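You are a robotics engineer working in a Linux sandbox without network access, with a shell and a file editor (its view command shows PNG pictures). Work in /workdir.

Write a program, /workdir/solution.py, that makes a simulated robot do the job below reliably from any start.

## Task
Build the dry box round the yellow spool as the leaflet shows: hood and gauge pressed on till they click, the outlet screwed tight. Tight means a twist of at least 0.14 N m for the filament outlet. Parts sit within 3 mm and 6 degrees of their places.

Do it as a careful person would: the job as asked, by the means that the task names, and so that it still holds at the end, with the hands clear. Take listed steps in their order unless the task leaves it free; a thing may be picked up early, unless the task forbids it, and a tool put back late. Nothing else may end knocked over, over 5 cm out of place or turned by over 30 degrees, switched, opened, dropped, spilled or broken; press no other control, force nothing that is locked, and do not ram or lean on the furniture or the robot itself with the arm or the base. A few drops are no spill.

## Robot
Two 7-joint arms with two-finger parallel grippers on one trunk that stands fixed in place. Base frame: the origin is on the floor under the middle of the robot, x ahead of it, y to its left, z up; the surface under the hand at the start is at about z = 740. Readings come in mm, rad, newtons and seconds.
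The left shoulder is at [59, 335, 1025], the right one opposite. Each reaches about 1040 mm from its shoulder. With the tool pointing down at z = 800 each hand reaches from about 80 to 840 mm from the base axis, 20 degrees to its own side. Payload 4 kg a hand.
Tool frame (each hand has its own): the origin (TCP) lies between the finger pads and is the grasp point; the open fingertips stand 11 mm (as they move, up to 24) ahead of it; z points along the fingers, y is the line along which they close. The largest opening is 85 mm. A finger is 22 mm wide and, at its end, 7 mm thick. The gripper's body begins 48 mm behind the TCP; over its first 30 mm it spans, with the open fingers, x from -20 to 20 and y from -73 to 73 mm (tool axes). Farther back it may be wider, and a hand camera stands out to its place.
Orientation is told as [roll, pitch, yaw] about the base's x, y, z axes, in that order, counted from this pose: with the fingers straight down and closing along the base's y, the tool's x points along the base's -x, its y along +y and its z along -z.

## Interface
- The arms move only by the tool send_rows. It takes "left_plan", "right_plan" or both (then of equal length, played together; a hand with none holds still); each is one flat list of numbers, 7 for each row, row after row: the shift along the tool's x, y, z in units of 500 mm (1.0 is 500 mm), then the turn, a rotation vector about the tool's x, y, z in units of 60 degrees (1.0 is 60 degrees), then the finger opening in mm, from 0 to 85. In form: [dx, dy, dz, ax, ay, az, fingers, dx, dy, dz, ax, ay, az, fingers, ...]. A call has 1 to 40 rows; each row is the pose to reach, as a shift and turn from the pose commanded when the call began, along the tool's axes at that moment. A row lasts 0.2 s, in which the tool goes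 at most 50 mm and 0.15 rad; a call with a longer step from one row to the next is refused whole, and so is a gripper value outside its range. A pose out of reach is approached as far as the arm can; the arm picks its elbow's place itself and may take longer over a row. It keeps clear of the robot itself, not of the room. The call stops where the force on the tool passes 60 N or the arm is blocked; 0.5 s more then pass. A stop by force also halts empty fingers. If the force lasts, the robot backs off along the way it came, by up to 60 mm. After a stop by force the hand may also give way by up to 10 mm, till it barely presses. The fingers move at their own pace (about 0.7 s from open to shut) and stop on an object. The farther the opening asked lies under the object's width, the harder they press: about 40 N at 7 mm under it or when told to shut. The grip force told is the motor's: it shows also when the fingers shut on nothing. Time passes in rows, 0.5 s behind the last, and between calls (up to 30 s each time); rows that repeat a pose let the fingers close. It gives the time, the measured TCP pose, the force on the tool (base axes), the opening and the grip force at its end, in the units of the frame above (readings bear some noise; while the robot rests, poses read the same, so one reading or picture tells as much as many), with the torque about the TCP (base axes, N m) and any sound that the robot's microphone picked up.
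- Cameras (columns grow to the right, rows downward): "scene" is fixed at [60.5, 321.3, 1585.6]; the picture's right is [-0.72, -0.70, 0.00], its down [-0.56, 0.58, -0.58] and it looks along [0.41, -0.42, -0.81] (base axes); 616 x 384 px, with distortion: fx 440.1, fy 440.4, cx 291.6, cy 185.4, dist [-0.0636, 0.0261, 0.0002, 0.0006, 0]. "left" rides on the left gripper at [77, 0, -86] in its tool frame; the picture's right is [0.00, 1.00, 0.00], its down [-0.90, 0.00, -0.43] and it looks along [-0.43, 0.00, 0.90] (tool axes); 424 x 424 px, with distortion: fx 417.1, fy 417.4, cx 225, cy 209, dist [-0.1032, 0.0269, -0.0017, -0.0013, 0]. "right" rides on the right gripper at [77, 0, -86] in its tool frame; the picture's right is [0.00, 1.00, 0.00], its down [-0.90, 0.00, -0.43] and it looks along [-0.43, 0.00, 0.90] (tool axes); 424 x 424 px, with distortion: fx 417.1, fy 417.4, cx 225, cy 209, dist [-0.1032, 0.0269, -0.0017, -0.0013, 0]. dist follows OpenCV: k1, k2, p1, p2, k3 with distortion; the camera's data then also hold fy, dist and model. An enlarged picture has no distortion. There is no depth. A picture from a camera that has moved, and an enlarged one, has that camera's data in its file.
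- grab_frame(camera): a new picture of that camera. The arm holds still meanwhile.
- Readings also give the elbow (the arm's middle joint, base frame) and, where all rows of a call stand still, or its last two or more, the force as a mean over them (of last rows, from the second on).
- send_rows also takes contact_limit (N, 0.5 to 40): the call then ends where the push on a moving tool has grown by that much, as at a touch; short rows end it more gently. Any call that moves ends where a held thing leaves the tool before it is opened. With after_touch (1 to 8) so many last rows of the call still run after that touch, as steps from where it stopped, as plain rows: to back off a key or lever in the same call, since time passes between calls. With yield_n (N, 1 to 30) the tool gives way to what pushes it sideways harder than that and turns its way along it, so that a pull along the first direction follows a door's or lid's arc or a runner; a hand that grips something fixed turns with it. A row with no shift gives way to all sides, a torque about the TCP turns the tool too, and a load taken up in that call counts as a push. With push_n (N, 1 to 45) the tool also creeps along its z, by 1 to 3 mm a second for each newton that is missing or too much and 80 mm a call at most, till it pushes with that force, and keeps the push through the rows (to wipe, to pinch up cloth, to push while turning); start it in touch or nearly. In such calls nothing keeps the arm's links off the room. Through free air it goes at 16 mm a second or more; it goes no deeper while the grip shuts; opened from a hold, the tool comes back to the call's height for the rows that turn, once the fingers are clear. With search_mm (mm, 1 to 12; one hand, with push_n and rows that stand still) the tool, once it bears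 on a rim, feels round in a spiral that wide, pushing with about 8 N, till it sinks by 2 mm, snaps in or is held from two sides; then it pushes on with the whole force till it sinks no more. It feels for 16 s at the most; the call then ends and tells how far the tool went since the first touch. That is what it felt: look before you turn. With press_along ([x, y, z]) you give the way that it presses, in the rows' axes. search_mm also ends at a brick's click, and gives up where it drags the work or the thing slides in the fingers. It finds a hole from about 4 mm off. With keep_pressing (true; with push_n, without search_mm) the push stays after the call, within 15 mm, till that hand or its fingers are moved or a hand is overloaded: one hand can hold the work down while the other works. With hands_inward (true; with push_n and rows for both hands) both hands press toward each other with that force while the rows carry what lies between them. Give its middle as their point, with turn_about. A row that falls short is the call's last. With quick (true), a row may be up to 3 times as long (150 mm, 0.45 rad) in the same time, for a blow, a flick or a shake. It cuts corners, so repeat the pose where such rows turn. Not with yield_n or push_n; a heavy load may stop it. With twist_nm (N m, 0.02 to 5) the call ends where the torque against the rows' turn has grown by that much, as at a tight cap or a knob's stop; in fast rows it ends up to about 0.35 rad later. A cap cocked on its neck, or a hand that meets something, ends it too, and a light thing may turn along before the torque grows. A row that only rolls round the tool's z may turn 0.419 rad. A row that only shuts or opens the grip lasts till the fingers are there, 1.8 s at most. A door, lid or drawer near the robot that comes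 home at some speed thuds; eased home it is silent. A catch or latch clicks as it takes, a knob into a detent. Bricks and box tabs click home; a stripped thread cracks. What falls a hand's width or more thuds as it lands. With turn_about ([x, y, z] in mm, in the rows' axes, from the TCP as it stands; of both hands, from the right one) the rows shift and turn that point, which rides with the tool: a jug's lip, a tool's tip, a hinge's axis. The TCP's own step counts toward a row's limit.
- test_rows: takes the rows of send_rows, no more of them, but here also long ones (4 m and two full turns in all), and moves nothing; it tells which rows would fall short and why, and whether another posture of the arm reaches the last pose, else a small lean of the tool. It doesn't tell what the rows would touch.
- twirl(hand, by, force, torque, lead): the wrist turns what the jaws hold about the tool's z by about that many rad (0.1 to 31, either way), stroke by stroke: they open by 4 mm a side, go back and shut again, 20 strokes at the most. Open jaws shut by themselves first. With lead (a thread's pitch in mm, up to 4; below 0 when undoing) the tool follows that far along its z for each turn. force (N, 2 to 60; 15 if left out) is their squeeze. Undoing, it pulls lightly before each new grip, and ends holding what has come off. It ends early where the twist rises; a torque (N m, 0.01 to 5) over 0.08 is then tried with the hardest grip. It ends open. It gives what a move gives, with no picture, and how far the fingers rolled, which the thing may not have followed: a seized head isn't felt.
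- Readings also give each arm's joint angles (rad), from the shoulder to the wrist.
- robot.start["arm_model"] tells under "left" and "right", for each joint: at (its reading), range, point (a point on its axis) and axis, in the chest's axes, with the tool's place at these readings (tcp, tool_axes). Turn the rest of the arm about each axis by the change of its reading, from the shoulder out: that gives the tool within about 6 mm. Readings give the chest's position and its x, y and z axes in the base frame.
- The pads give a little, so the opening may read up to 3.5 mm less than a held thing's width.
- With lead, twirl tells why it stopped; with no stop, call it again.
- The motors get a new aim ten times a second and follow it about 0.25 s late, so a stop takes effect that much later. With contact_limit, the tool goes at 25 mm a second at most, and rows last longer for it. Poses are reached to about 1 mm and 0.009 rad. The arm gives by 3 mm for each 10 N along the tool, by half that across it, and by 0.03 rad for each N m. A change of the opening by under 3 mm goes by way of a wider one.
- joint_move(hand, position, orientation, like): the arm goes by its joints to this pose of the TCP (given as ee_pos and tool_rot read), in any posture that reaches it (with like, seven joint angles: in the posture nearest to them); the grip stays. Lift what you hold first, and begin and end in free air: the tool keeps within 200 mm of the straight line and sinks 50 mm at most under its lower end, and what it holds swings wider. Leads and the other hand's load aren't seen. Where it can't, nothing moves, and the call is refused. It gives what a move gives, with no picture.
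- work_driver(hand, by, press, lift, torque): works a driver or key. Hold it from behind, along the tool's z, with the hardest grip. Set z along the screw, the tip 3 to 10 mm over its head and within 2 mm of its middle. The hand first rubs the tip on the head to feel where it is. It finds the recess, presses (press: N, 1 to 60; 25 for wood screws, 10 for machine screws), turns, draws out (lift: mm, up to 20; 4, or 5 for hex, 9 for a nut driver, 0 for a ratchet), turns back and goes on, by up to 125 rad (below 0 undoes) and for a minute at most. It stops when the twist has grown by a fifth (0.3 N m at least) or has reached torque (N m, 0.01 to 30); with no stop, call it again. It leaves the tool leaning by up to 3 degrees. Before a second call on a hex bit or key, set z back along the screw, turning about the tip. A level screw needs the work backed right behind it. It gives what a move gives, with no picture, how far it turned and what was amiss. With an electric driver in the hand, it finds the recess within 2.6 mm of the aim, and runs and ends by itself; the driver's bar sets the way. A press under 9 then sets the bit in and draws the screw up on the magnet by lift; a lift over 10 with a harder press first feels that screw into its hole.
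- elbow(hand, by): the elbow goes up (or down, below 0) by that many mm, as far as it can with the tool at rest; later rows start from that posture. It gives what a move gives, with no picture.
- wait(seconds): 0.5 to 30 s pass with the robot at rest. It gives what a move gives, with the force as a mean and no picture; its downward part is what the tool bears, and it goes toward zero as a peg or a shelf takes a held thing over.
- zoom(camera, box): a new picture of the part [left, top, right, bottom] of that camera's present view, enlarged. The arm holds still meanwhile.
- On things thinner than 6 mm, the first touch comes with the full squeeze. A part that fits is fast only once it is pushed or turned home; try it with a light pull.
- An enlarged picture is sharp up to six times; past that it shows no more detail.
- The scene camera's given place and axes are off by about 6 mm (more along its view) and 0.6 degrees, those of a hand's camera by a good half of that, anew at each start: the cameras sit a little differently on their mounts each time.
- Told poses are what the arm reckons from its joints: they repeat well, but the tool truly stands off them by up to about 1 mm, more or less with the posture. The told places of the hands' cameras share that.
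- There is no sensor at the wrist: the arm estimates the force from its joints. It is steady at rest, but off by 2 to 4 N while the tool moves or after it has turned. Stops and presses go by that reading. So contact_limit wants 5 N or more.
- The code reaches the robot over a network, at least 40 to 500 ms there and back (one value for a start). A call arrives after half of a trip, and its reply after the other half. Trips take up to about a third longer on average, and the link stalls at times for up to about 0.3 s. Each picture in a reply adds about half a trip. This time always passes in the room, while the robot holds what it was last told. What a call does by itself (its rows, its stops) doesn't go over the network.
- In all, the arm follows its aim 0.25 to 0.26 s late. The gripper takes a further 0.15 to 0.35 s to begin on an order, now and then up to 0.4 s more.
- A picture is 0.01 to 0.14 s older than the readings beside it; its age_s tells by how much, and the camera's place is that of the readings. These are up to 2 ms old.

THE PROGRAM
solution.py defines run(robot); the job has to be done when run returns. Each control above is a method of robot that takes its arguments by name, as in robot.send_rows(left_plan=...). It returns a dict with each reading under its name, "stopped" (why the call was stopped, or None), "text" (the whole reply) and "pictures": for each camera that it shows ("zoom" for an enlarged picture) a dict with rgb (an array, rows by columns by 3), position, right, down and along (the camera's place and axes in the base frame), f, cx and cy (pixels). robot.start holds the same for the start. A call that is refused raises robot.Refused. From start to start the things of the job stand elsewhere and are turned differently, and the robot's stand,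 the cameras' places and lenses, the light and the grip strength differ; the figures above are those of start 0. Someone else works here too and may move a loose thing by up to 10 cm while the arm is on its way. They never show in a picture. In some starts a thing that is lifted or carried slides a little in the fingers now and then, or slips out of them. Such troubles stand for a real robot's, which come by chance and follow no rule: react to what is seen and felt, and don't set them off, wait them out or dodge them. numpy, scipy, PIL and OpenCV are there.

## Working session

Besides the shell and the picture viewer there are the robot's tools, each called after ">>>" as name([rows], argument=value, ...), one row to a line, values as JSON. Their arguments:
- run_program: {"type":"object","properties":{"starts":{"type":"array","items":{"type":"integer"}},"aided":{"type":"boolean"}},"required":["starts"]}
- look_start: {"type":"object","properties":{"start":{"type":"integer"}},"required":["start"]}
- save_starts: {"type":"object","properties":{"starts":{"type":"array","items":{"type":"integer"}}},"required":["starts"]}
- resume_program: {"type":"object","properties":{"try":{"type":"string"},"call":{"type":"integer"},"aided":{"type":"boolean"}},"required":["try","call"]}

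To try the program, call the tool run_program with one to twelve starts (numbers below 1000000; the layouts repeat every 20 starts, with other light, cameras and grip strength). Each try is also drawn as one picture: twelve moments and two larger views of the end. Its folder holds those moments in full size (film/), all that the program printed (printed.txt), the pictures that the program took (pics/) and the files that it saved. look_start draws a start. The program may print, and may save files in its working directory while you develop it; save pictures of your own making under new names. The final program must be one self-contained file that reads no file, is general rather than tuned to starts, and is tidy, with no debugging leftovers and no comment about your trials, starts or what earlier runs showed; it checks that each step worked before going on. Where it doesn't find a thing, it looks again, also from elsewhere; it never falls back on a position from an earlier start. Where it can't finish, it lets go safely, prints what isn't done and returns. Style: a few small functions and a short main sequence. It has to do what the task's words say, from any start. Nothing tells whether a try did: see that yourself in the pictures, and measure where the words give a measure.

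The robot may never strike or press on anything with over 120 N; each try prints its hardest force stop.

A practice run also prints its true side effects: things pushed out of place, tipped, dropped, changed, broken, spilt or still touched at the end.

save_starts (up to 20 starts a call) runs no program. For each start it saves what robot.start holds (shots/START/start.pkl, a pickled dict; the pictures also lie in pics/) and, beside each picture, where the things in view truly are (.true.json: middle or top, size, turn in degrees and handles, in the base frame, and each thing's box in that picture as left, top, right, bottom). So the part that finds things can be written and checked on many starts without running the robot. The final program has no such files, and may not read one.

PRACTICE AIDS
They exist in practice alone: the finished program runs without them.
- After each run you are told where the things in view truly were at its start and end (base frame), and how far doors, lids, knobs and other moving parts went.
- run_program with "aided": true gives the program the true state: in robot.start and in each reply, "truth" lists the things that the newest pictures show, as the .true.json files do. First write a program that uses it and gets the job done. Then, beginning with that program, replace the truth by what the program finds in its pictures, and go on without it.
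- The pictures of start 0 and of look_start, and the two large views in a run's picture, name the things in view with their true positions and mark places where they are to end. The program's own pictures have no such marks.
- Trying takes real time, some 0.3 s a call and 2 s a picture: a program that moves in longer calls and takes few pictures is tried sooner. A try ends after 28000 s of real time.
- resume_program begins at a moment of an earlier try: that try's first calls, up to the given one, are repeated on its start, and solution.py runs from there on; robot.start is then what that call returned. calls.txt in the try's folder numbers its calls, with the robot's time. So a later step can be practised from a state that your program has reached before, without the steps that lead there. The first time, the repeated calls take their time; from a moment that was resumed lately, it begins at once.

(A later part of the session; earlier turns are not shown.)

```bash
cd /workdir; cat src/c_see.py src/d_arm.py
```

```text
# ---------------------------------------------------------------- pictures

CAMERA = pose(-77, 0, 87, PI / 2, 0, PI - 0.4451)  # in the hand's frame: x right, y down, z along the view
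GOOD, FAIR = 0.72, 0.52  # likenesses that end a search, and that are the least to go by


def hull(pixels):
    return cv2.convexHull(pixels.astype(np.float32), returnPoints=False)[:, 0]


def sample(image, pixels, outside=0.0):
    return map_coordinates(image, [pixels[..., 1], pixels[..., 0]], order=1, cval=outside)


class View:
    """A picture from a hand's camera, and where things fall in it."""

    def __init__(self, picture, hand, mount, wood):
        self.rgb = cv2.GaussianBlur((picture['rgb'] / wood).astype(np.float32), (0, 0), 0.7)
        self.logs = np.log(self.rgb + 0.03)
        self.tones = self.logs @ np.float32([[-1, 1, 0], [0, -1, 1], [1, 0, 0]])
        self.f, self.centre = picture['f'], np.array([picture['cx'], picture['cy']])
        self.hand, self.camera = hand, hand @ mount
        self.to_camera, self.eye = inv(self.camera), self.camera[:3, 3]
        self.hidden, self.maps = np.zeros(self.rgb.shape[:2], np.float32), {}

    def project(self, points):
        q = apply(self.to_camera, points)
        return self.f * q[..., :2] / np.maximum(q[..., 2:], 5) + self.centre

    def scale(self, point):
        """Pixels to a mm at this place."""
        return self.f / norm(point - self.eye)

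    def hide(self, T, marks):
        for mark in marks:
            u = np.clip(self.project(apply(T, mark.points)), -4000, 4000)
            cv2.fillConvexPoly(self.hidden, np.round(u[hull(u)]).astype(np.int32), float(mark.colour is not HOLE))

    def map(self, colour):
        """How well each pixel fits the colour, and its shade, which falls off at that colour's edges."""
        if colour not in self.maps:
            low, high = np.float32([colour.blueness, colour.redness, colour.lightness]).T
            fit = np.clip(np.minimum(self.tones - low, high - self.tones) / 0.14 + 0.5, 0, 1).prod(axis=-1)
            self.maps[colour] = fit, self.logs @ np.float32(colour.edge)
        return self.maps[colour]

    def outline(self, points, spacing):
        """Places along the outline of a convex solid, their pixels, and the outward normals in the picture."""
        u = self.project(points)
        a = hull(u)
        b = np.roll(a, -1)
        side = u[b] - u[a]
        length = norm(side, axis=1) + 1e-9
        end = np.cumsum(length)
        s = np.arange(0, end[-1], max(min(spacing, end[-1] / 12), end[-1] / 500))
        k = np.searchsorted(end, s)
        t = ((end[k] - s) / length[k])[:, None]
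        places = points[a[k]] * t + points[b[k]] * (1 - t)
        return places, self.project(places), side[k, ::-1] * [1, -1] / length[k, None]

    def outlines(self, T, marks, reach):
        """The marks' outlines, without what a nearer mark hides or what has the same colour right behind it."""
        marks = sorted(marks, key=lambda m: -norm(apply(T, m.points.mean(0)) - self.eye))
        lines = [self.outline(apply(T, m.points), 1.5 * reach) for m in marks]
        for i, (mark, (places, u, normals)) in enumerate(zip(marks, lines)):
            if mark.colour:
                free, sides = np.ones(len(u), bool), np.array([u - reach * normals, u + 1.5 * normals])
                for k, (other, (_, v, out)) in enumerate(zip(marks, lines)):
                    inner, outer = (sides @ out.T - (v * out).sum(1)).max(-1) < 0.5
                    if k < i:
                        free[outer] = other.colour not in (None, mark.colour)
                    elif k > i:
                        free[inner | outer] = False
                yield mark.colour, places[free], u[free], normals[free]

    def likeness(self, T, marks, shifts, tolerance):
        """For each shift of the marks, the share of their outlines that has its colour within and an edge across."""
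        reach = max(1.7, tolerance * self.scale(apply(T, marks[0].points.mean(0))))
        hits, count = 0.0, 1.0
        for colour, places, _, normals in self.outlines(T, marks, reach):
            (fit, shade), u = self.map(colour), self.project(places + shifts[:, None])
            inner, outer, seen = u - reach * normals, u + reach * normals, 1 - sample(self.hidden, u, 1)
            contrast = np.clip((sample(shade, inner, -9) - sample(shade, outer, 9)) / 0.25, 0, 1)
            hits, count = hits + (sample(fit, inner) * contrast * seen).sum(1), count + (0.4 + 0.6 * seen).sum(1)
        return hits / count

    def match(self, poses, marks, shifts, tolerance):
        """The likeliest of these poses, each with each of the shifts."""
        scores = np.array([self.likeness(T, marks, shifts, tolerance) for T in poses])
        i, k = np.unravel_index(scores.argmax(), scores.shape)
        return pose(*shifts[k]) @ poses[i], scores[i, k]

    def edges(self, T, marks, reach):
        """Look across the marks' outlines for their edges: places, normals, offsets in pixels, contrasts."""
        found, steps = [], np.arange(-reach - 1.5, reach + 1.6, 0.5)
        for colour, places, u, normals in self.outlines(T, marks, 2):
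            across, i = u[:, None] + normals[:, None] * steps[:, None], np.arange(len(u))
            values = np.dstack([sample(self.rgb[..., c], across, np.nan) for c in range(3)])
            change = np.nan_to_num(values[:, :-4] - values[:, 4:]) * (sample(self.hidden, across[:, 2:-2], 1) < 0.01)[..., None]
            fall = 0.6 * norm(change, axis=-1) if colour.either else change @ colour.edge
            k = np.clip(np.argmax(fall * np.exp(-(steps[2:-2] / reach) ** 2), axis=1), 1, len(steps) - 6)
            a, b, c = fall[i, k - 1], fall[i, k], fall[i, k + 1]
            offsets = steps[k + 2] + 0.25 * np.clip((a - c) / np.minimum(a - 2 * b + c, -1e-6), -3, 3)
            contrasts, seen = np.maximum(b, 0) * (b > 0.97 * np.maximum(a, c)), sample(self.hidden, u, 1) < 0.01
            found.append([v[seen] for v in (places, normals, offsets, contrasts)])
        return [np.concatenate(v) for v in zip(*found)]

    def face_fits(self, T, face):
        """Whether the side of a thing that is turned to the camera shows this face, if it is the top, and else none."""
        sight = apply(inv(T), self.eye)
        if face == 'plate':
            u = self.project(apply(T, block(150, 66, 10, 10, n=12)))
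            return np.mean(sample(self.tones[..., 2], u, -1) < -0.35) > 0.3
        if not face or abs(sight[2] - 9) < 0.55 * norm(sight):
            return True
        u = self.project(apply(T, grid(*[np.arange(-11, 11.1, 0.5)] * 2, 18.5 * (sight[2] > 0))))
        redness, lightness = sample(self.tones[..., 1], u), sample(self.tones[..., 2], u)
        dots = np.mean(redness > np.median(redness) + 0.08) > 0.06
        digits = np.mean(lightness < np.median(lightness) - 0.2) > 0.03
        return ('dots' if dots else 'digits' if digits else '') == (face if sight[2] > 0 else '')


def refine(views, T, marks, frame, slack, reaches):
    """Move the marks from this pose onto their edges; the slack tells how freely along and about each axis of the frame.

    Returns the share of the outlines that then lies on edges, in the direction where it is least, and the new pose.
    """
    state, local, prior = np.zeros(6), inv(frame) @ T, 1 / np.square(slack)
    for reach in np.repeat(reaches, 2):
        found = []
        for view in views:
            radius = max(2.0, reach * view.scale(apply(T, marks[0].points.mean(0))))
            places, normals, offsets, contrasts = view.edges(T, marks, radius)
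            q = apply(view.to_camera, places)
            pull = np.c_[normals, -(normals * q[:, :2]).sum(1) / q[:, 2]] * view.f / q[:, 2:] @ (view.to_camera @ frame)[:3, :3]
            rows = np.c_[pull, np.cross(apply(inv(frame), places) - state[:3], pull)]
            found.append((rows / radius * 4, offsets / radius * 4, contrasts ** 2 / (contrasts ** 2 + 0.001), normals))
        J, e, sure, normals = map(np.concatenate, zip(*found))
        step = np.zeros(6)
        for _ in range(6):
            W = J.T * (0.2 * sure / (1 + (e - J @ step) ** 2) ** 2)
            step = np.linalg.solve(W @ J + np.diag(prior), W @ e - prior * state)
        state += step
        T = frame @ pose(*state[:3]) @ turned(local, state[3:], np.zeros(3))
    facing = (normals @ [[1, 0.71, 0, -0.71], [0, 0.71, 1, 0.71]]) ** 2
    return min(sure * (abs(e - J @ step) < 2.5) @ facing / (facing.sum(0) + 6)), T


def settle(view, T, look):
    """Fit a thing at rest: on the level where it is thought to be, or else free in height and tilt. Returns likeness and pose."""
    frame, best = pose(*apply(T, np.array(look.patch)), yaw_of(T)), None
    tips = [1e-4 if axis == look.axle else 0.3 for axis in 'xy']
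    for slack in ([8, 8, 1e-3, 1e-4, 1e-4, 0.2], [8, 8, 15, *tips, 0.2])[:1 + look.loose]:
        T = refine([view], T, look.marks, frame, slack, (5, 2.5, 1.2, 0.6))[1]
        score = view.likeness(T, look.marks, np.zeros((1, 3)), 0.8)[0]
        if best is None or look.lowest(T) > TABLE - 4 and score > best[0] + 0.15 * (tilt_of(best[1]) < 0.1):
            best = score, T
    return best


def patches(view, look, height):
    """The places at this height that have the thing's colours in them and not round them, the clearest first."""
    step = max(look.radius / 8, 1.5)
    places = grid(np.arange(180, 880, step), np.arange(-620, 420, step), height)
    u = view.project(places)
    fit = np.max([sample(view.map(c)[0] * (1 - view.hidden), u) for c in look.colours], axis=0)
    if look.hollow:  # a thin ring on a ground of its own colour
        shade = sample(view.map(look.colours[0])[1], u)
        fit *= np.clip(cv2.morphologyEx(shade, cv2.MORPH_TOPHAT, np.ones((5, 5))) / 0.15, 0, 1)
    radii = norm(grid(*[np.arange(-12, 13) * step] * 2, 0), axis=-1) / look.radius
    inner, outer = (radii >= look.hollow) & (radii < 1), (radii > 1.15) & (radii < 1.5)
    response = cv2.filter2D(fit, -1, inner / inner.sum() - outer / outer.sum())
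    peaks = (response == cv2.dilate(response, np.ones((13, 13)))) & (response > 0.08)
    return places[peaks][np.argsort(-response[peaks])]


def search(view, look, level, tilt, allowed):
    """Look for a thing that lies on this level with this tilt. Yields likenesses and poses."""
    tolerance, patch, large = 2 + look.radius / 40, np.array(look.patch), look.radius > 40
    lies = [pose(yaw=a, roll=tilt) for a in (yaws(20, 2 * PI) if 0 < tilt < PI else look.headings)]
    lies = [raised(L, level - (look.lowest(L) if tilt else 0)) for L in lies]
    middles, span = [apply(L, patch) for L in lies], 1.3 * tolerance * (np.arange(-7, 8) if large else np.arange(-3, 4))
    for place in [p for p in patches(view, look, middles[0][2]) if allowed(p)][:5]:
        for _ in range(1 + large):
            poses = [pose(*place - m) @ L for L, m in zip(lies, middles)]
            T, score = view.match(poses, look.marks, grid(span, span, 0).reshape(-1, 3), tolerance)
            place = apply(T, patch)
        if score > 0.3:
            yield settle(view, T, look)


def fit_in_hand(view, T, look):
    """Fit a held part: where it was in the fingers, or else slid, or else turned between them. Returns share and pose."""
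    middle, axes, fine = apply(T, look.middle), view.hand[:3, :3], max(0.5, look.radius / 40)
    frame, aside = pose(*middle - view.hand[:3, 3]) @ view.hand, view.camera[:3, 1]
    share, firm = refine([view], T, look.marks, frame, [1.5, 0.5, 0.2, 0.008, 0.002, 0.004], (2, 1, fine))
    options = [(share + 0.1 * (norm(apply(firm, look.middle) - middle) < 2), firm)]
    for shift, pitch in product((-10, -5, 0, 5, 10), (0, -0.2, 0.2)) if options[0][0] < 0.85 else ():
        start, slack = pose(*shift * aside) @ turned(T, pitch * axes[:, 1], middle), [8, 0.5, 8, 0.008, abs(pitch) + 0.002, 0.004]
        share, slid = refine([view], start, look.marks, frame, slack, (4, 2, 1, fine))
        options.append((share - 0.5 * abs(pitch), slid))
    return max(options, key=first)


def find_mount(views):
    """The camera's true pose on the hand, from where the open fingers show in its pictures."""
    starts = [pose(*CAMERA[:3, :2] @ shift) for shift in product((-4, 0, 4), repeat=2)]
    T = max((refine(views, T, FINGERS, T @ CAMERA, [4] * 3 + [1e-4] * 3, (4, 2, 1)) for T in starts), key=first)[1]
    return inv(refine(views, T, FINGERS, T @ CAMERA, [4] * 3 + [0.006] * 3, (2, 1, 0.5, 0.4, 0.4))[1]) @ CAMERA


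def find_leaflet(views):
    """The line on the table with paper behind it and none before it or beside it. Returns likeness and pose."""
    places = grid(np.arange(400, 900, 5), np.arange(-550, 550, 5), TABLE)
    seen = [sample(1 - v.hidden, v.project(places)) for v in views]
    paper = sum(s * sample(v.map(WHITE)[0], v.project(places)) for s, v in zip(seen, views)) / (sum(seen) + 0.01)
    options = []
    for yaw in np.arange(-0.5, 0.51, 0.04) - PI / 2:
        x, y, _ = np.moveaxis(apply(pose(yaw=-yaw), grid(*[np.arange(-250, 251, 5)] * 2, 0)), -1, 0)
        inner = (abs(x) < 210) & (y > 0) & (y < 30)
        outer = (abs(x) < 240) & (abs(y) < 30) & ~inner
        response = cv2.filter2D(paper, -1, inner / inner.sum() - outer / outer.sum(), borderType=cv2.BORDER_CONSTANT)
        options.append((response.max(), pose(*places.reshape(-1, 3)[response.argmax()], yaw)))
    return max(options, key=first)


# ---------------------------------------------------------------- the arms

class Arm:
    """One arm: its readings, its reach, its basic moves and its camera."""
    UPPER, FORE, WRIST, REACH = 420.8, 314.3, 310.0, 718.0

    def __init__(self, robot, name):
        self.robot, self.name = robot, name
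        self.side = s = 1 if name == 'left' else -1
        self.shoulder = np.array([60.0, 330.0 * s, 1025.0])
        self.parking = pose(380, 520 * s, 1100, 1.6 * s)
        self.vantages = [pose(x, y * s, 1170, yaw * s, 0.1) for x, y, yaw in (
            (350, 250, 0.15), (350, 40, -0.1), (450, 330, 1.3), (560, 120, 2.6), (450, 330, -1.2))]
        self.mount, self.wood = CAMERA, np.full(3, 150.0)
        self.load, self.grip = None, np.eye(4)  # what is held, and its pose in the hand
        self.heard = []
        self.read(robot.start)
        self.aim, self.opening = self.T, 85.0

    def read(self, reply):
        roll, pitch, yaw = reply[f'{self.name}_tool_rot']
        self.T = pose(*reply[f'{self.name}_ee_pos'], yaw, pitch, roll)
        self.lift_force = reply.get(f'{self.name}_mean force', reply[f'{self.name}_contact_force'])[2]
        self.width = reply[f'{self.name}_gripper_width']
        self.joints = reply[f'{self.name}_joint angles']
        self.heard += [s for line in reply['text'].splitlines() if line.startswith('heard:')
                       for s in line[6:].strip().split(', ')]
        return reply

    # ---- reach

    def azimuth(self, T):
        return np.arctan2(*(T[:3, 3] - self.shoulder)[1::-1])

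    def twist(self, T):
        """The hand's yaw against the arm's plane; the last joint stops near 0 and 2 pi."""
        return (yaw_of(T) - self.azimuth(T)) % (2 * PI)

    def stretch(self, T):
        return norm(T[:3, 3] + self.WRIST * T[:3, 2] - self.shoulder)

    def reaches(self, T):
        v, d = T[:3, 3] + self.WRIST * T[:3, 2] - self.shoulder, self.stretch(T)
        if d > self.REACH:
            return False
        bend = np.arccos(np.clip((self.FORE ** 2 + d * d - self.UPPER ** 2) / (2 * self.FORE * d), -1, 1))
        rise = np.arcsin(v[2] / d) - bend
        forearm = np.r_[v[:2] / norm(v[:2]) * np.cos(rise), np.sin(rise)]
        return -forearm @ T[:3, 2] > np.cos(1.97)

    def leaned(self, T):
        """The pose, leaned about the foot of the load as far as it takes to be in reach."""
        a, pivot = self.azimuth(T), (T @ self.grip)[:3, 3]
        for angle in np.arange(0, 0.7, 0.005):
            L = turned(T, angle * np.array([np.sin(a), -np.cos(a), 0]), pivot)
            if self.reaches(L):
                break
        return L

    def contorted(self):
        """Whether the elbow has wandered far from the plain elbow-up posture."""
        return max(abs(self.joints[2]), abs(self.joints[0] + self.side * self.azimuth(self.T))) > 1.3

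    # ---- moves

    def sweep(self, goal, bow):
        """Poses from here to the goal, bowed aside, turning the way round that the wrist allows."""
        now = PI - self.side * self.joints[6]
        now += wrap(self.twist(self.aim) - now)
        turn, a, b = self.twist(goal) - now, self.aim[:3, 3], goal[:3, 3]
        if abs(wrap(turn)) < 0.15:
            turn = wrap(turn)
        poses = []
        for t in np.linspace(0, 1, int(max((norm((b - a)[:2]) + norm(bow)) / 20, abs(turn) / 0.12)) + 2):
            p = a + (b - a) * t + 4 * t * (1 - t) * bow
            T = pose(*p, self.azimuth(pose(*p)) + now + turn * t)
            poses.append(turned(T, lean_of(self.aim) * (1 - t) + lean_of(goal) * t, p))
        return np.array(poses)

    def follow(self, poses, opening=None, pressing=False, **options):
        """Play the poses as rows. Tells whether a touch that was asked for has ended them."""
        self.opening = self.opening if opening is None else opening
        for i in range(0, len(poses), 40):
            rows = []
            for T in poses[i:i + 40]:
                D = inv(self.aim) @ T
                turn = Rotation.from_matrix(D[:3, :3]).as_rotvec()
                rows += [*(D[:3, 3] * TO_TOOL / 500), *(turn * TO_TOOL / (PI / 3)), self.opening]
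            reply = self.read(self.robot.send_rows(**{f'{self.name}_plan': [float(v) for v in rows]}, **options))
            if reply['stopped']:
                self.aim = self.T
                if 'contact_limit' not in options:
                    raise Trouble(reply['stopped'].split(';')[0])
                return True
            self.aim = T
        if not pressing:  # in free air the measured pose keeps the reckoned aim from drifting
            self.aim = between(self.aim, self.T, 0.5)
        return False

    def go(self, *goals, step=None, **options):
        """Straight through the goals, leaning where the arm is too short, and come to rest."""
        step = step or (self.load.kind.pace if self.load else 42)
        poses = [self.leaned(T) for T in in_steps([self.aim, *goals], step)]
        return self.follow(in_steps([self.aim, *poses, poses[-1]], 48, 0.145), **options)

    def fingers(self, opening, **options):
        self.follow([self.aim] * 2, opening, **options)

    def swing_to(self, T):
        """Go by the joints into the plain elbow-up posture."""
        like = [-self.side * self.azimuth(T), 0.3, 0, 1.4, 0, 1.4, self.side * (PI - self.twist(T))]
        angles = Rotation.from_matrix(T[:3, :3]).as_euler('xyz').tolist()
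        self.read(self.robot.joint_move(hand=self.name, position=T[:3, 3].tolist(), orientation=angles, like=np.array(like).tolist()))
        self.aim = self.T

    # ---- the camera

    def picture(self, box=(0, 0, 424, 424)):
        return self.robot.zoom(camera=self.name, box=[int(b) for b in box])['pictures']['zoom']

    def view_of(self, picture, past_load=True):
        """The picture, seen from where the hand stands now, without what the fingers and their load hide."""
        hand = self.T.copy()
        hand[:3, :3] = np.transpose([picture[k] for k in ('right', 'down', 'along')]) @ CAMERA[:3, :3].T
        view = View(picture, hand, self.mount, self.wood)
        if self.load and past_load:
            view.hide(hand @ self.grip, LOOKS[self.load.name].marks)
        view.hide(hand, [Mark(None, b) for b in hand_blocks(self.width)[:6]])
        return view

    def look(self, points=None, margin=18, past_load=True):
        """The whole view, or an enlarged one of these points."""
        if points is None:
            return self.view_of(self.picture(), past_load)
        lens, q = self.robot.start['pictures'][self.name], apply(inv(self.T @ self.mount), points)
        u = np.clip(0.97 * lens['f'] * q[:, :2] / np.maximum(q[:, 2:], 20) + [lens['cx'], lens['cy']], 0, 424)
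        half = np.clip(np.ptp(u, axis=0).max() / 2 + margin * lens['f'] / norm(q.mean(0)), 36, 212)
        middle = np.clip((u.min(0) + u.max(0)) / 2, half, 424 - half)
        return self.view_of(self.picture([*middle - half, *middle + half]), past_load)

    def finger_pictures(self):
        return [self.picture((left, 264, left + 160, 424)) for left in (0, 264)]

    def take_wood(self, picture):
        """Take the table's colour in this picture as the measure of all others."""
        view = self.view_of(picture)
        u = view.project(block(300, 600, TABLE, TABLE, 450, n=30))
        rgb = np.transpose([sample(view.rgb[..., c], u) for c in range(3)])[sample(view.hidden, u, 1) == 0] * self.wood
        self.wood = np.median(rgb[rgb[:, 0] > min(1.3, np.median(rgb[:, 0] / (rgb[:, 2] + 1))) * rgb[:, 2]], axis=0)
```

```bash
cd /workdir; cat src/e_scene.py src/z_log.py; cat dev/u0.py dev/ed.py
```

```text
# ---------------------------------------------------------------- what stands where

class Scene:
    def __init__(self):
        self.base, self.parts = kit()
        self.leaflet, self.chock, self.stand = Thing('leaflet'), Thing('chock'), Thing('stand')

    def known(self):
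        return [t for t in (self.base, *self.parts, self.leaflet, self.chock, self.stand) if t.T is not None]

    def built(self):
        return [self.base] + [p for p in self.parts if p.seat is not None]

    def floor(self, arm, hands, opening, margin, ignore=()):
        """For each pose, the TCP's height at which the hand or its load would touch something below."""
        shape = np.concatenate(hand_blocks(opening, 4))
        if arm.load:
            length, width, height = arm.load.kind.size
            shape = np.r_[shape, apply(arm.grip, block(length, width, 0, height, n=4))]
        points = np.array([apply(H, shape) for H in hands])
        tops = [t.top(points, margin) for t in self.known() if t is not arm.load and t not in ignore]
        below = np.max([np.full(points.shape[:2], TABLE + 1), *tops], axis=0)
        return (below - points[..., 2]).max(axis=1) + np.array(hands)[:, 2, 3]

    def look_of(self, thing):
        """How the thing looks with what has been fitted onto it."""
        look = LOOKS[thing.name]
        covers = [Mark(None, apply(p.seat, m.points)) for p in self.parts if p.host is thing and p.seat is not None
                  for m in LOOKS[p.name].marks]
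        return replace(look, marks=look.marks + covers, loose=look.loose and thing.seat is None)

    def may_be(self, thing, place, eye):
        """Whether what shows at this place is neither a drawing on the leaflet nor another part."""
        sight = np.linspace(eye, place, 30)
        if self.leaflet.T is not None and (self.leaflet.top(sight, 8) > sight[:, 2]).any():
            return False
        others = [p for p in self.parts if p is not thing and p.T is not None and p.kind.size[2] < 40]
        return thing.kind.size[2] >= 40 or all(norm(apply(p.T, LOOKS[p.name].middle) - place) > 20 for p in others)

    def sightings(self, view, thing):
        """The ways in which the thing may lie in this picture, on the table or on its host, the upright ones first."""
        look, host = self.look_of(thing), thing.host
        for tilt in (0,) if thing.T is None else (0, *look.tilts):
            if thing.seat is None:
                yield from search(view, look, TABLE + thing.kind.rest, tilt, lambda p: self.may_be(thing, p, view.eye))
            if host and host.T is not None and thing.T is not None:
                yield from search(view, look, (host.T @ thing.seats[0])[2, 3], tilt,
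                                  lambda p: host.top(p, 10) > 0 and self.may_be(thing, p, view.eye))

    def examine(self, arm, thing, T):
        """Look closely for the thing at about this pose. Returns likeness and pose."""
        look, best = self.look_of(thing), (0, None)
        view = arm.look(apply(T, look.points))
        for score, T in chain([settle(view, T, look)], self.sightings(view, thing)):
            if score > best[0] and self.may_be(thing, apply(T, look.middle), view.eye) and view.face_fits(T, look.face):
                best = score, T
                if score > GOOD and tilt_of(T) < 0.1:
                    break
        return best

    def find(self, arm, view, thing):
        """Search a whole view for the thing, and examine the likeliest places. Returns likeness and pose."""
        best, tried = (0, None), []
        for score, T in sorted(self.sightings(view, thing), key=first, reverse=True):
            u = view.project(apply(T, LOOKS[thing.name].middle))
            if score > 0.45 and best[0] < GOOD and len(tried) < 3 and all(norm(u - v) > 20 for v in tried):
                tried.append(u)
                best = max(best, self.examine(arm, thing, T), key=first)
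        return best

    def spot(self, arm, thing):
        """Look for the thing where it was, and else in the whole view. Tells whether it is found."""
        best = self.examine(arm, thing, thing.T)
        if best[0] < GOOD:
            best = max(best, self.find(arm, arm.look(), thing), key=first)
        if best[0] > FAIR:
            thing.T = best[1]
        return best[0] > FAIR

    def track(self, arm, host):
        """Measure a host anew by what shows of it beside the fingers and the parts. Tells whether it is still there."""
        look = self.look_of(host)
        view = arm.look(apply(host.T, look.points))
        frame = pose(*apply(host.T, look.middle))
        share, T = refine([view], host.T, look.marks, frame, [4, 4, 1e-3, 1e-4, 1e-4, 0.05], (4, 2, 1, 0.6))
        if share > 0.4:
            host.T = T
        return share > 0.4

    def check_grip(self, arm):
        """Make sure that the part is still held, and measure how it sits in the fingers."""
        look = LOOKS[arm.load.name]
        view = arm.look(apply(arm.T @ arm.grip, look.points), 14, past_load=False)
        share, T = fit_in_hand(view, view.hand @ arm.grip, look)
        if share > 0.3:
            arm.grip = inv(view.hand) @ T
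        else:
            arm.fingers(0)
        if arm.width < 8:
            raise Trouble('it has slipped out')

    def sits_well(self, arm, part, seat):
        """Whether the part is seen in its seat."""
        self.track(arm, part.host)
        look, T = LOOKS[part.name], part.host.T @ seat
        score, seen = settle(arm.look(apply(T, look.points), 12), T, look)
        return score > 0.4 and norm(apply(seen, look.points) - apply(T, look.points), axis=1).max() < 2 + part.kind.play




# ================================================================ development log
import pickle, time, traceback
NAMES = {'base': 'dry box base', 'pod': 'desiccant pod', 'roller': 'spool roller', 'spool': 'small filament spool', 'hood': 'dry box hood',
         'gauge': 'humidity gauge', 'outlet': 'filament outlet', 'leaflet': 'dry box leaflet', 'chock': 'spool chock', 'stand': 'outlet stand'}
HALF = {'base': 20, 'pod': 9, 'roller': 13, 'spool': 70, 'hood': 100, 'gauge': 9.5, 'outlet': 14, 'leaflet': 133, 'stand': 7, 'chock': 13}
DATA, LOG, JL, SPY = [], [], [], []
np.set_printoptions(suppress=True, linewidth=200, precision=1)
def log(*a): LOG.append(f'{SPY[0].n:4d} {SPY[0].now:6.1f} ' + ' '.join(str(x) for x in a))
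def err(name, T, frame=np.eye(4)):
    if T is None: return 'none'
    c = apply(T, np.array([0, 0, HALF[name]])); ts = [t for t in SPY[0].truth if t['name'] == NAMES[name]]
    s = f'{np.round(c).astype(int)} yaw {np.degrees(yaw_of(T)):.0f} tilt {np.degrees(tilt_of(T)):.0f}'
    if not ts: return s
    t = min(ts, key=lambda t: norm(t['centre'] - c)); dy = np.degrees(wrap(2 * (yaw_of(T) - np.radians(t['yaw'] + 90 * (name == 'roller')))) / 2)
    return s + f" ERR {(c - t['centre']) @ frame[:3, :3]} {'' if name in ('pod', 'gauge', 'outlet', 'stand') else round(dy, 1)} truetilt {t['tilt']}"
def traced(cls, name, show):
    f = getattr(cls, name) if cls else globals()[name]
    def g(*a, **k):
        out = f(*a, **k); show(a, out); return out
    setattr(cls, name, g) if cls else globals().__setitem__(name, g)
def keep(a, view):
    arm = a[0]; DATA.append(dict(n=SPY[0].n, hand=arm.name, T=arm.T, width=arm.width, load=arm.load and arm.load.name, grip=arm.grip, pic=a[1], truth=SPY[0].truth,
                                 mount=arm.mount, wood=arm.wood, things=[(t.name, t.T, t.seat) for t in SPY[0].job.scene.known()]))
LAST = {}
traced(Arm, 'view_of', keep)
traced(Job, '__init__', lambda a, o: setattr(SPY[0], 'job', a[0]))
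traced(None, 'refine', lambda a, o: LAST.update(refine=o))
traced(None, 'settle', lambda a, o: LAST.update(settle=o))
traced(None, 'fit_in_hand', lambda a, o: LAST.update(hand=o))
traced(None, 'find_mount', lambda a, o: log('mount', (inv(CAMERA) @ o)[:3, 3], Rotation.from_matrix((inv(CAMERA) @ o)[:3, :3]).as_rotvec() * 1000, 'share %.2f' % LAST['refine'][0]))
traced(None, 'find_leaflet', lambda a, o: log('leaflet %.2f' % o[0], err('leaflet', o[1] @ pose(y=96))))
traced(Scene, 'examine', lambda a, o: log('   examine', a[2].name, '%.2f' % o[0], err(a[2].name, o[1])))
traced(Scene, 'track', lambda a, o: log('   track', a[2].name, o, '%.2f' % LAST['refine'][0], err(a[2].name, LAST['refine'][1], a[1].T)))
traced(Scene, 'check_grip', lambda a, o: log('   grip %.2f' % LAST['hand'][0], a[1].grip[:3, 3], 'lean', np.degrees(lean_of(a[1].grip))[:2], 'w', a[1].width, err(a[1].load.name, a[1].T @ a[1].grip, a[1].T).partition('ERR')[2]))
traced(Scene, 'sits_well', lambda a, o: log('SITS', a[2].name, o, '%.2f' % LAST['settle'][0], (inv(a[2].host.T @ a[3]) @ LAST['settle'][1])[:3, 3], err(a[2].name, a[2].host.T @ a[3])))
traced(Job, 'survey', lambda a, o: log('SURVEY done'))
traced(Job, 'lower', lambda a, o: log('  LOWER', a[2].name, 'proud', round(o, 1), 'F', a[1].lift_force, 'lag', (a[1].T - a[1].aim)[:3, 3], a[1].heard, 'stretch', round(a[1].stretch(a[1].T))))
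traced(Job, 'approach', lambda a, o: log('PICK', a[1].name, o.arm.name, np.round(o.hand[:3, 3]), 'twist', round(o.arm.twist(o.hand), 2), 'lean', round(tilt_of(o.hand), 2), 'cost', round(o.cost), o.final))
_print = print
def print(*a): log('PRINT', *a); _print(*a)
class Spy:
    def __init__(s, robot): s.r = robot; s.start = robot.start; s.Refused = robot.Refused; s.now = 0; s.n = 0; s.truth = []; SPY.append(s)
    def __getattr__(s, name):
        def f(**k):
            o = getattr(s.r, name)(**k); s.now = o.get('time', s.now); s.n += 1
            if name == 'zoom': s.truth = o.get('truth', [])
            odd = [l[:110] for l in o['text'].split('\n') if not l.startswith(('time', 'left_', 'right_', 'chest', 'stops so', 'strokes')) and 'joints allow' not in l]
            if name != 'zoom':
                h = 'left' if 'left' in str(k) else 'right'
                JL.append(f"{s.n} {name[:5]} {h[0]} {np.round(o[h + '_ee_pos']).astype(int)} {np.round(o[h + '_tool_rot'], 2).tolist()} q {np.round(o[h + '_joint angles'], 2).tolist()} w {o[h + '_gripper_width']} F {o[h + '_contact_force']}")
                if odd: log('      ', name, odd, o[h + '_ee_pos'])
            elif 'heard' in o['text']: log('      ', name, [l for l in odd if 'heard' in l])
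            return o
        return f
_run = run
def run(robot):
    t0 = time.time()
    try: _run(Spy(robot))
    except Exception: traceback.print_exc(); LOG.append(traceback.format_exc())
    finally:
        pickle.dump(DATA, open('data.pkl', 'wb')); open('log.txt', 'w').write('\n'.join(LOG) + '\n'); open('joints.txt', 'w').write('\n'.join(JL) + '\n'); _print('real', round(time.time() - t0), 'pics', len(DATA))
import sys,pickle,time,glob,os
sys.path.insert(0,'/workdir/dev')
from vis0 import save
for f in ('a_head','b_things','c_see','d_arm','e_scene','f_job'): exec(open(f'/workdir/src/{f}.py').read())
np.set_printoptions(precision=2,suppress=True,linewidth=200)
NAMES = {'base': 'dry box base', 'pod': 'desiccant pod', 'roller': 'spool roller', 'spool': 'small filament spool', 'hood': 'dry box hood',
         'gauge': 'humidity gauge', 'outlet': 'filament outlet', 'leaflet': 'dry box leaflet', 'chock': 'spool chock', 'stand': 'outlet stand'}
HALF={'base':20,'pod':9,'roller':13,'spool':70,'hood':100,'gauge':9.5,'outlet':14,'leaflet':133,'stand':7,'chock':13}
def true_pose(name, t):
    T = pose(*t['centre'][:2], t['centre'][2] - HALF[name], np.radians(t['yaw'])+PI/2*(name=='roller'))
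    if abs(T[2,3]-740)<1.1: T[2,3]=740
    return T
def load(run): return {d['n']:dict(d,run=run) for d in pickle.load(open(glob.glob(f'/workdir/runs/{run}/data.pkl')[0],'rb'))}
def arm_of(d):
    a=Arm.__new__(Arm); a.T,a.mount,a.wood,a.width,a.grip=d['T'],d['mount'],d['wood'],d['width'],d['grip']; a.load=d['load'] and Thing(d['load']); return a
def view(d,past=True): v=arm_of(d).view_of(d['pic'],past); v.raw=d['pic']['rgb']; return v
def scene_of(d):
    s=Scene(); pool=[s.base,*s.parts,s.leaflet,s.chock,s.stand]
    for n,T,seat in d['things']:
        t=next(t for t in pool if t.name==n); pool.remove(t); t.seen,t.seat=T,seat
    return s
def thing(s,n): return next(t for t in [s.base,*s.parts] if t.name==n)
def raw(v,text=''):
    im=np.ascontiguousarray(np.clip(255*(v.raw/255)**.8,0,255).astype(np.uint8)); cv2.putText(im,text,(2,14),0,.45,(255,0,255)); return im
def drawm(v,T,marks,text=''):
    im=raw(v,text); r=max(1.7,.8*v.scale(apply(T,marks[0].points.mean(0))))
    for c,_,u,n in v.outlines(T,marks,r):
        fit,shade=v.map(c); a=sample(fit,u-r*n); b=np.clip((sample(shade,u-r*n,-9)-sample(shade,u+r*n,9))/.25,0,1); h=sample(v.hidden,u,1)
        for p,x,y,z in zip(u,a,b,h): cv2.circle(im,(int(np.clip(p[0],-999,999)),int(np.clip(p[1],-999,999))),1,(128,128,128) if z>.5 else (255,0,0) if x<.5 else (0,0,255) if y<.5 else (0,255,0),-1)
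    return im
def drawe(v,T,marks,text='',reach=.6):
    im=raw(v,text); pl,n,off,c=v.edges(T,marks,max(2,reach*v.scale(apply(T,marks[0].points.mean(0)))))
    for q,cc in zip(v.project(pl)[::2],c[::2]): cv2.circle(im,(int(round(q[0])),int(round(q[1]))),0,(0,255,0) if cc>.03 else (255,0,0),-1)
    return im
if __name__=='__main__' and sys.argv[0].endswith('u0.py'):
    D=load(sys.argv[1]); size=int(os.environ.get('S',320)); save('/tmp/m.png',[cv2.resize(raw(view(D[int(n)]),n),(size,size),interpolation=cv2.INTER_AREA) for n in sys.argv[2:]],1280//size)
def sub(f,*pairs):
    f='/workdir/src/'+f; s=open(f).read()
    for a,b in pairs:
        assert s.count(a)==1,(f,a,s.count(a)); s=s.replace(a,b)
    open(f,'w').write(s)
def swap(f,start,end,new):
    f='/workdir/src/'+f; s=open(f).read(); assert s.count(start)==1,(start,s.count(start)); i=s.index(start); j=s.index(end,i+1) if end else len(s)
    open(f,'w').write(s[:i]+new+s[j:])
```

```bash
cd /workdir; cat src/f_job.py
```

```text
# ---------------------------------------------------------------- choosing holds, seats and ways

@dataclass
class Hold:
    """A way to take a part."""
    cost: float
    arm: Arm
    hand: np.ndarray    # the hand's pose
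    grip: np.ndarray    # the part's pose in the hand
    width: float        # between the pads
    final: bool         # whether the part can be fitted from this hold, or only set aside


class Planner:
    def __init__(self, scene, arms):
        self.scene, self.arms = scene, arms

    def cost(self, arm, hand, opening, ignore):
        """How awkward it is for this arm to come down to this pose."""
        stretch, twist, crowded = arm.stretch(hand), arm.twist(hand), 0
        if not arm.reaches(hand):
            return 2000
        for margin, penalty in ((30, 15), (18, 40), (10, 100), (2, 1000)):
            if self.scene.floor(arm, [hand], opening, margin, ignore)[0] < hand[2, 3]:
                break
            crowded += penalty
        return (crowded + 0.6 * max(0, stretch - 630) + 3 * max(0, 280 - stretch) + 100 * tilt_of(hand)
                + 200 * max(0, 0.5 - min(twist, 2 * PI - twist)) + 2 * abs(twist - arm.twist(arm.T)))

    def best_seat(self, arm, part, grip):
        """The cost and the pose, in the host's frame, of the handiest free seat."""
        built, options = self.scene.built(), []
        for seat in part.seats:
            if all(gap(seat, p.seat) > 1 for p in built if p.name == part.name):
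                hand = part.host.T @ seat @ inv(grip)
                strokes = (0, -PI / 4, -PI / 2) if part.name == 'outlet' else (0,)
                cost = max(self.cost(arm, hand @ pose(yaw=a), part.kind.release, [part, *built]) for a in strokes)
                options.append((cost + self.later_cost(part, part.host.T @ seat), seat))
        return min(options, key=first)

    def later_cost(self, part, T):
        """How far the arms would have to stretch for what goes onto this part, with it at T."""
        return sum(min(max(0, a.stretch(raised(T @ p.seats[0], 40)) - 640, a.stretch(raised(p.T, 40)) - 680) for a in self.arms)
                   for p in self.scene.parts if p.host is part and p.T is not None)

    def free_place(self, arm, part, grip, width):
        """The cost and the pose of a place where the part would stand clear of the rest, and upright if it can."""
        if part.name == 'spool':
            places = [raised(self.scene.chock.T, part.kind.rest) @ turn for turn in part.kind.turns]
        else:
            spots = grid(np.arange(350, 600, 30), np.arange(-240, 250, 30), TABLE).reshape(-1, 3)
            crowded = sum(penalty * (t.top(spots, margin + 0.25 * (t.kind.size[2] + part.kind.size[0] - 44)) > 0)
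                          for t in self.scene.known() if t is not part for margin, penalty in ((35, 2000), (55, 300), (80, 60)))
            spot = spots[np.argmin(crowded + norm(spots - part.T[:3, 3], axis=1))]
            lies = turns(12, pitches=(0, -PI / 2, PI / 2) if tilt_of(part.T) > 1.9 else (0,))
            places = [pose(*spot) @ raised(L, -LOOKS[part.name].lowest(L) * (tilt_of(L) > 1)) for L in lies]
        ignore = [part, self.scene.chock] if part.name == 'spool' else [part]
        return min(((self.cost(arm, T @ inv(grip), width + 12, ignore) + 200 * (tilt_of(T) > 1), T) for T in places), key=first)

    def holds(self, part, arms, final):
        """The plain holds of a part, or the slanted and crosswise ones that get it out of a tight or fallen place."""
        kind, slants = part.kind, (0, -0.3, 0.3, -0.6, 0.6, -0.8, 0.8, -0.96, 0.96)
        ways = [(pose(*kind.grasp, side), kind.width) for side in ((0, PI) if part.name == 'hood' else (0,))]
        if not final and kind.size[2] < 40:
            ways = [(slant @ pose(*kind.grasp), kind.width) for slant in turns(1, 15, slants)]
            if part.name == 'roller':
                ways += [(pose(yaw=PI / 2) @ slant @ pose(z=26), 64) for slant in turns(1, 13, slants[:5])]
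        for arm, (local, width) in product(arms, ways):
            grip = inv(local)
            placing = (self.best_seat(arm, part, grip)[0] + 12 * abs(yaw_of(local)) if final else
                       self.free_place(arm, part, grip, width)[0] * 0.8 + 90)
            for turn in kind.turns if placing < 600 else ():
                hand = part.T @ turn @ local
                if tilt_of(hand) < 1.15:
                    yield Hold(placing + self.cost(arm, hand, width + 17, [part]), arm, hand, grip, width, final)

    def hold(self, part, arms):
        holds = list(self.holds(part, arms, True))
        if all(h.cost > 200 for h in holds):
            holds += self.holds(part, arms, False)
        if all(h.cost >= 1000 for h in holds):
            raise Trouble('no hand can take it')
        return min(holds, key=lambda h: h.cost)

    def route(self, arm, goal):
        """The way to the goal. A load goes low and round other things; an empty hand goes over them."""
        aside, options = np.cross((goal - arm.aim)[:3, 3], [0, 0, 1]), []
        low, high = sorted((arm.aim[2, 3], goal[2, 3]))
        for bow in (0, -0.1, 0.1, -0.2, 0.2, -0.35, 0.35) if arm.load else (0,):
            way = arm.sweep(goal, bow * aside)
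            z = self.scene.floor(arm, way, arm.opening, 22 if arm.load else 70) + 14
            z = np.max([z, np.r_[z[1:], z[-1]], np.r_[z[0], z[:-1]]], axis=0)
            z = np.minimum(np.maximum.accumulate(z), np.maximum.accumulate(z[::-1])[::-1])
            way[:, 2, 3] = np.maximum(z, low if arm.load else high)
            astray = bow and any(arm.stretch(T) < 290 or T[0, 3] < 230 or T[1, 3] > 300 or not arm.reaches(T) for T in way[3:-3])
            options.append((np.mean(way[:, 2, 3] - low + 50) * (1 + 2.7 * bow ** 2) + 1000 * astray, way))
        return min(options, key=first)[1]

    def host_views(self, arm, part, hover):
        """From where the camera sees the host past the part in the hand, the handiest first."""
        offsets = {'spool': [(0, -75, 30), (0, 75, 30)], 'hood': [(-45, 0, 0), (-55, -40, 0), (-55, 40, 0)]}
        views = [hover @ pose(*offset) for offset in offsets.get(part.name, [(0, 0, 35), (-20, 50, 60), (-20, -50, 60)])]
        return sorted(views, key=lambda H: self.cost(arm, H, arm.width, self.scene.built()) // (20 if part.name == 'spool' else 500))


# ---------------------------------------------------------------- the job

class Job:
    def __init__(self, robot):
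        self.robot, self.scene = robot, Scene()
        self.arms = [Arm(robot, 'right'), Arm(robot, 'left')]
        self.planner = Planner(self.scene, self.arms)

    # ---- moving about and looking round

    def travel(self, arm, goal):
        for other in self.arms:
            if other is not arm and goal is not arm.parking:
                self.park(other)
        near = norm((goal - arm.aim)[:2, 3]) < 35 and norm((goal - arm.aim)[:3, :3]) < 0.4
        arm.go(*([] if near else self.planner.route(arm, goal)), goal)
        if gap(arm.T, arm.leaned(goal)) > 12:
            raise Trouble(f'the {arm.name} hand fell short')

    def park(self, arm):
        if gap(arm.T, arm.parking) > 20:
            self.travel(arm, arm.parking)
        if arm.contorted():
            arm.swing_to(arm.parking)

    def get_ready(self):
        """Find out how each camera sits and what the table looks like to it, then where everything stands."""
        scene, views = self.scene, []
        for arm in self.arms:
            arm.go(raised(arm.aim, max(0, 1100 - arm.T[2, 3])))
            arm.swing_to(arm.parking)
        for arm in self.arms:
            fingers = arm.finger_pictures()
            for vantage in arm.vantages[:2]:
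                self.travel(arm, vantage)
                whole = arm.picture()
                if vantage is arm.vantages[0]:
                    arm.take_wood(whole)
                views.append(arm.view_of(whole))
                fingers += arm.finger_pictures()
            arm.mount = find_mount([View(p, np.eye(4), CAMERA, arm.wood) for p in fingers])
        scene.leaflet.T = find_leaflet(views)[1]
        self.survey([scene.base, *scene.parts], [scene.stand])
        scene.chock.T = next(pose(*p.T[:2, 3], TABLE, yaw_of(p.T)) for p in scene.parts if p.name == 'spool')

    def survey(self, needed, optional=()):
        """Look for these things from one vantage after another, till each has been seen well."""
        scores = dict.fromkeys([*needed, *optional], FAIR)
        arms = sorted(self.arms, key=lambda a: -gap(a.T, a.parking))
        for k, arm in [(k, a) for group in ((1, 0), (2, 3, 4)) for a in arms for k in group]:
            wanted = [t for t in (scores if k < 2 else needed) if scores[t] < (GOOD if k < 2 else FAIR + 0.05)]
            if not wanted:
                return
            self.travel(arm, arm.vantages[k])
            view = arm.look()
            for thing in wanted:
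                score, T = self.scene.find(arm, view, thing)
                if score > scores[thing]:
                    scores[thing], thing.T = score, T
        for thing in needed:
            if scores[thing] == FAIR:
                raise Failure(f'the {thing.name} is nowhere to be seen')

    # ---- taking a part and putting it down

    def approach(self, part):
        """Close in on the part, looking from high up and from near, until it is right under a hand."""
        arms, near = self.arms, False
        for _ in range(10):
            hold = self.planner.hold(part, arms)
            arm, before, (x, y, z) = hold.arm, part.T, hold.hand[:3, 3]
            if arm.contorted() and not near:
                self.park(arm)
            high = pose(x, y, max(z + 130, 1000), yaw_of(hold.hand)) @ pose(x=-30)
            self.travel(arm, hold.hand @ pose(z=65) if near else high)
            found = self.scene.spot(arm, part)
            if not found and not near:
                self.survey([part])
            if not found or gap(part.T, before) > 15:
                arms, near = self.arms, False
            elif near:
                return self.planner.hold(part, arms)
            else:
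                arms, near = [arm], True
        raise Trouble('it could not be closed in on')

    def pick(self, part):
        hold = self.approach(part)
        arm, hand = hold.arm, hold.hand
        if norm((hand - arm.aim)[:3, :3]) > 0.2:
            self.travel(arm, hand @ pose(z=65))
        arm.go(hand @ pose(z=50), hand @ pose(z=24), step=8, opening=hold.width + 17)
        if arm.go(hand, step=6, contact_limit=10) and gap(arm.T, hand) > 2.5:
            raise Trouble('the fingers met something on the way to it')
        arm.fingers(0)
        if abs(arm.width - hold.width) > 3.5:
            raise Trouble('the fingers missed it')
        arm.load, arm.grip = part, hold.grip
        arm.go(raised(arm.aim, 16), step=8)
        self.scene.check_grip(arm)
        if (hold.grip - arm.grip)[2, 3] > 4:
            self.put_down(arm, part.T)
            raise Trouble('it slid in the fingers')
        return hold

    def lower(self, arm, part, target, entry):
        """Creep down until the part clicks or bears. Returns how far it stands above the target."""
        hand = target @ inv(arm.grip)
        arm.go(raised(hand, entry + 3), step=12)
        arm.go(raised(hand, entry))
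        rest, arm.heard = arm.lift_force, []
        while True:
            arm.follow([raised(arm.aim, -part.kind.creep * k) for k in (0.5, 1, 1, 1)], pressing=True)
            proud, lag = arm.T[2, 3] - hand[2, 3], arm.T[2, 3] - arm.aim[2, 3]
            push = max(5.0, part.kind.click * (proud < 2.5))
            if 'snap' in arm.heard or arm.lift_force - rest > push or lag > 1.3 * push or proud < -8:
                return proud

    def let_go(self, arm, opening):
        arm.follow([raised(arm.aim, (arm.T - arm.aim)[2, 3] * k) for k in (0.4, 0.8)], pressing=True)
        arm.fingers(opening, pressing=True)
        arm.load.T, arm.load, arm.grip = arm.T @ arm.grip, None, np.eye(4)

    def withdraw(self, arm):
        arm.go(arm.aim @ pose(z=45), step=15)
        arm.go(raised(arm.aim, 35), opening=85)

    def put_down(self, arm, place):
        self.lower(arm, arm.load, place, 3)
        self.let_go(arm, arm.width + 12)
        self.withdraw(arm)

    def set_aside(self, arm):
        """Stand the part in the hand on a free spot, to be taken afresh."""
        place = self.planner.free_place(arm, arm.load, arm.grip, arm.width)[1]
        self.travel(arm, raised(place, 22) @ inv(arm.grip))
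        self.scene.check_grip(arm)
        self.put_down(arm, place)

    def back_off(self):
        """After a mishap: put down what is still held, open the fingers and draw back."""
        for arm in self.arms:
            if arm.opening < 85:
                arm.aim = arm.T
                arm.fingers(arm.opening)
                if arm.load and arm.width > 8:
                    return self.set_aside(arm)
                if arm.load:
                    arm.load.T = pose(*arm.T[:2, 3], TABLE + arm.load.kind.rest, yaw_of(arm.T @ arm.grip))
                    arm.load, arm.grip = None, np.eye(4)
                arm.fingers(min(84, arm.width + 14))
                self.withdraw(arm)

    # ---- fitting a part

    def line_up(self, arm, part):
        """Carry the part to its host and measure both. Returns the seat in the host's frame."""
        host, misses = part.host, 0
        for _ in range(6):
            seat, before = self.planner.best_seat(arm, part, arm.grip)[1], host.T
            views = self.planner.host_views(arm, part, raised(host.T @ seat, part.kind.over) @ inv(arm.grip))
            self.travel(arm, views[misses % len(views)])
            self.scene.check_grip(arm)
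            if self.scene.track(arm, host):
                if gap(host.T, before) < 6:
                    return seat
            elif not self.scene.spot(arm, host) or gap(host.T, before) < 6:
                misses += 1
                if misses == 3:
                    break
        self.set_aside(arm)
        self.survey([host])
        raise Trouble(f'the {host.name} was not where it had been')

    def insert(self, arm, part):
        """Set the part into its seat, which it is told by its click or by its height. Returns that seat."""
        kind = part.kind
        for nudge in (0, 0, 1, -1):
            seat = self.line_up(arm, part)
            arm.grip = pose(x=nudge) @ arm.grip
            target = part.host.T @ seat
            hover = raised(target, kind.over) @ inv(arm.grip)
            arm.go(raised(hover, max(0, (arm.aim - hover)[2, 3])), hover)
            touched = kind.over > 60 and arm.go(raised(hover, 45 - kind.over), step=10, contact_limit=8)
            if not touched:
                if not nudge:
                    self.scene.check_grip(arm)
                proud = self.lower(arm, part, target, kind.entry)
                if 'snap' in arm.heard if kind.click else -4 < proud < kind.play:
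                    return seat
            arm.go(hover, step=12)
        raise Trouble('it does not go into its place')

    def press_hood(self, arm, hood):
        """Push the hood home again by its handle, after its catch has let go."""
        hands = [hood.T @ pose(4.5, 0, 200 + tip_length(0)) @ turn for turn in turns(4)]
        hand = min(hands, key=lambda H: self.planner.cost(arm, H, 0, self.scene.built()))
        self.travel(arm, raised(hand, 60))
        self.scene.track(arm, hood)
        arm.fingers(0)
        self.lower(arm, hood, hand, 10)
        self.withdraw(arm)
        if 'snap' not in arm.heard:
            raise Trouble('the hood does not click again')

    def screw_tight(self, arm, outlet):
        """Turn the outlet in short strokes, which keep the fingers off the hood's handle, until the twist stops them."""
        for _ in range(22):
            start = outlet.T @ pose(z=34.5, yaw=-0.05)
            if gap(arm.aim, start) > 20:
                self.travel(arm, raised(start, 50))
                self.scene.track(arm, outlet.host)
                arm.go(raised(outlet.T @ pose(z=34.5, yaw=-0.05), 25), opening=38)
                continue
            arm.go(start, step=8, opening=38)
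            reply = arm.read(self.robot.twirl(hand=arm.name, by=1.45, force=8.0, torque=0.18, lead=1.5))
            arm.aim = arm.T
            if 'twist' in reply['text'] and reply['fingers rolled'] < 0.3:
                return self.withdraw(arm)
        raise Trouble('it does not get tight')

    def fit(self, part):
        for _ in range(4):
            hold = self.pick(part)
            if hold.final:
                break
            self.set_aside(hold.arm)
        else:
            raise Trouble('it still stands awkwardly')
        arm = hold.arm
        seat = self.insert(arm, part)
        if part.name == 'outlet':  # its thread is started while it is still held
            arm.follow([raised(arm.aim @ pose(yaw=-a), -a / 4) for a in np.linspace(0, PI / 2, 13)], pressing=True)
        self.let_go(arm, part.kind.release)
        if part.name == 'outlet':
            part.seat = seat
            return self.screw_tight(arm, part)
        self.withdraw(arm)
        if not part.kind.click and not self.scene.sits_well(arm, part, seat):
            self.travel(arm, arm.aim @ pose(25, 30, 30))
            if not self.scene.sits_well(arm, part, seat):
                raise Trouble('it is not seen in its place')
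        part.seat = seat

    def build(self, part):
        for _ in range(7):
            try:
                self.back_off()
                return self.fit(part)
            except (Trouble, self.robot.Refused) as trouble:
                print(f'Trouble with the {part.name}: {trouble}')
                part.seat = None
        raise Failure(f'the {part.name} could not be fitted')

    def clear_hands(self):
        for _ in range(3):
            try:
                self.back_off()
                for arm in self.arms:
                    self.park(arm)
                return
            except (Trouble, self.robot.Refused) as trouble:
                print(f'Trouble in clearing the hands: {trouble}')


def run(robot):
    job = Job(robot)
    try:
        job.get_ready()
        for part in job.scene.parts:
            job.build(part)
        print('The dry box is built.')
    except (Failure, Trouble, robot.Refused) as trouble:
        print(f'Not done: {trouble}. Still to fit:', ', '.join(p.name for p in job.scene.parts if p.seat is None))
    job.clear_hands()
```

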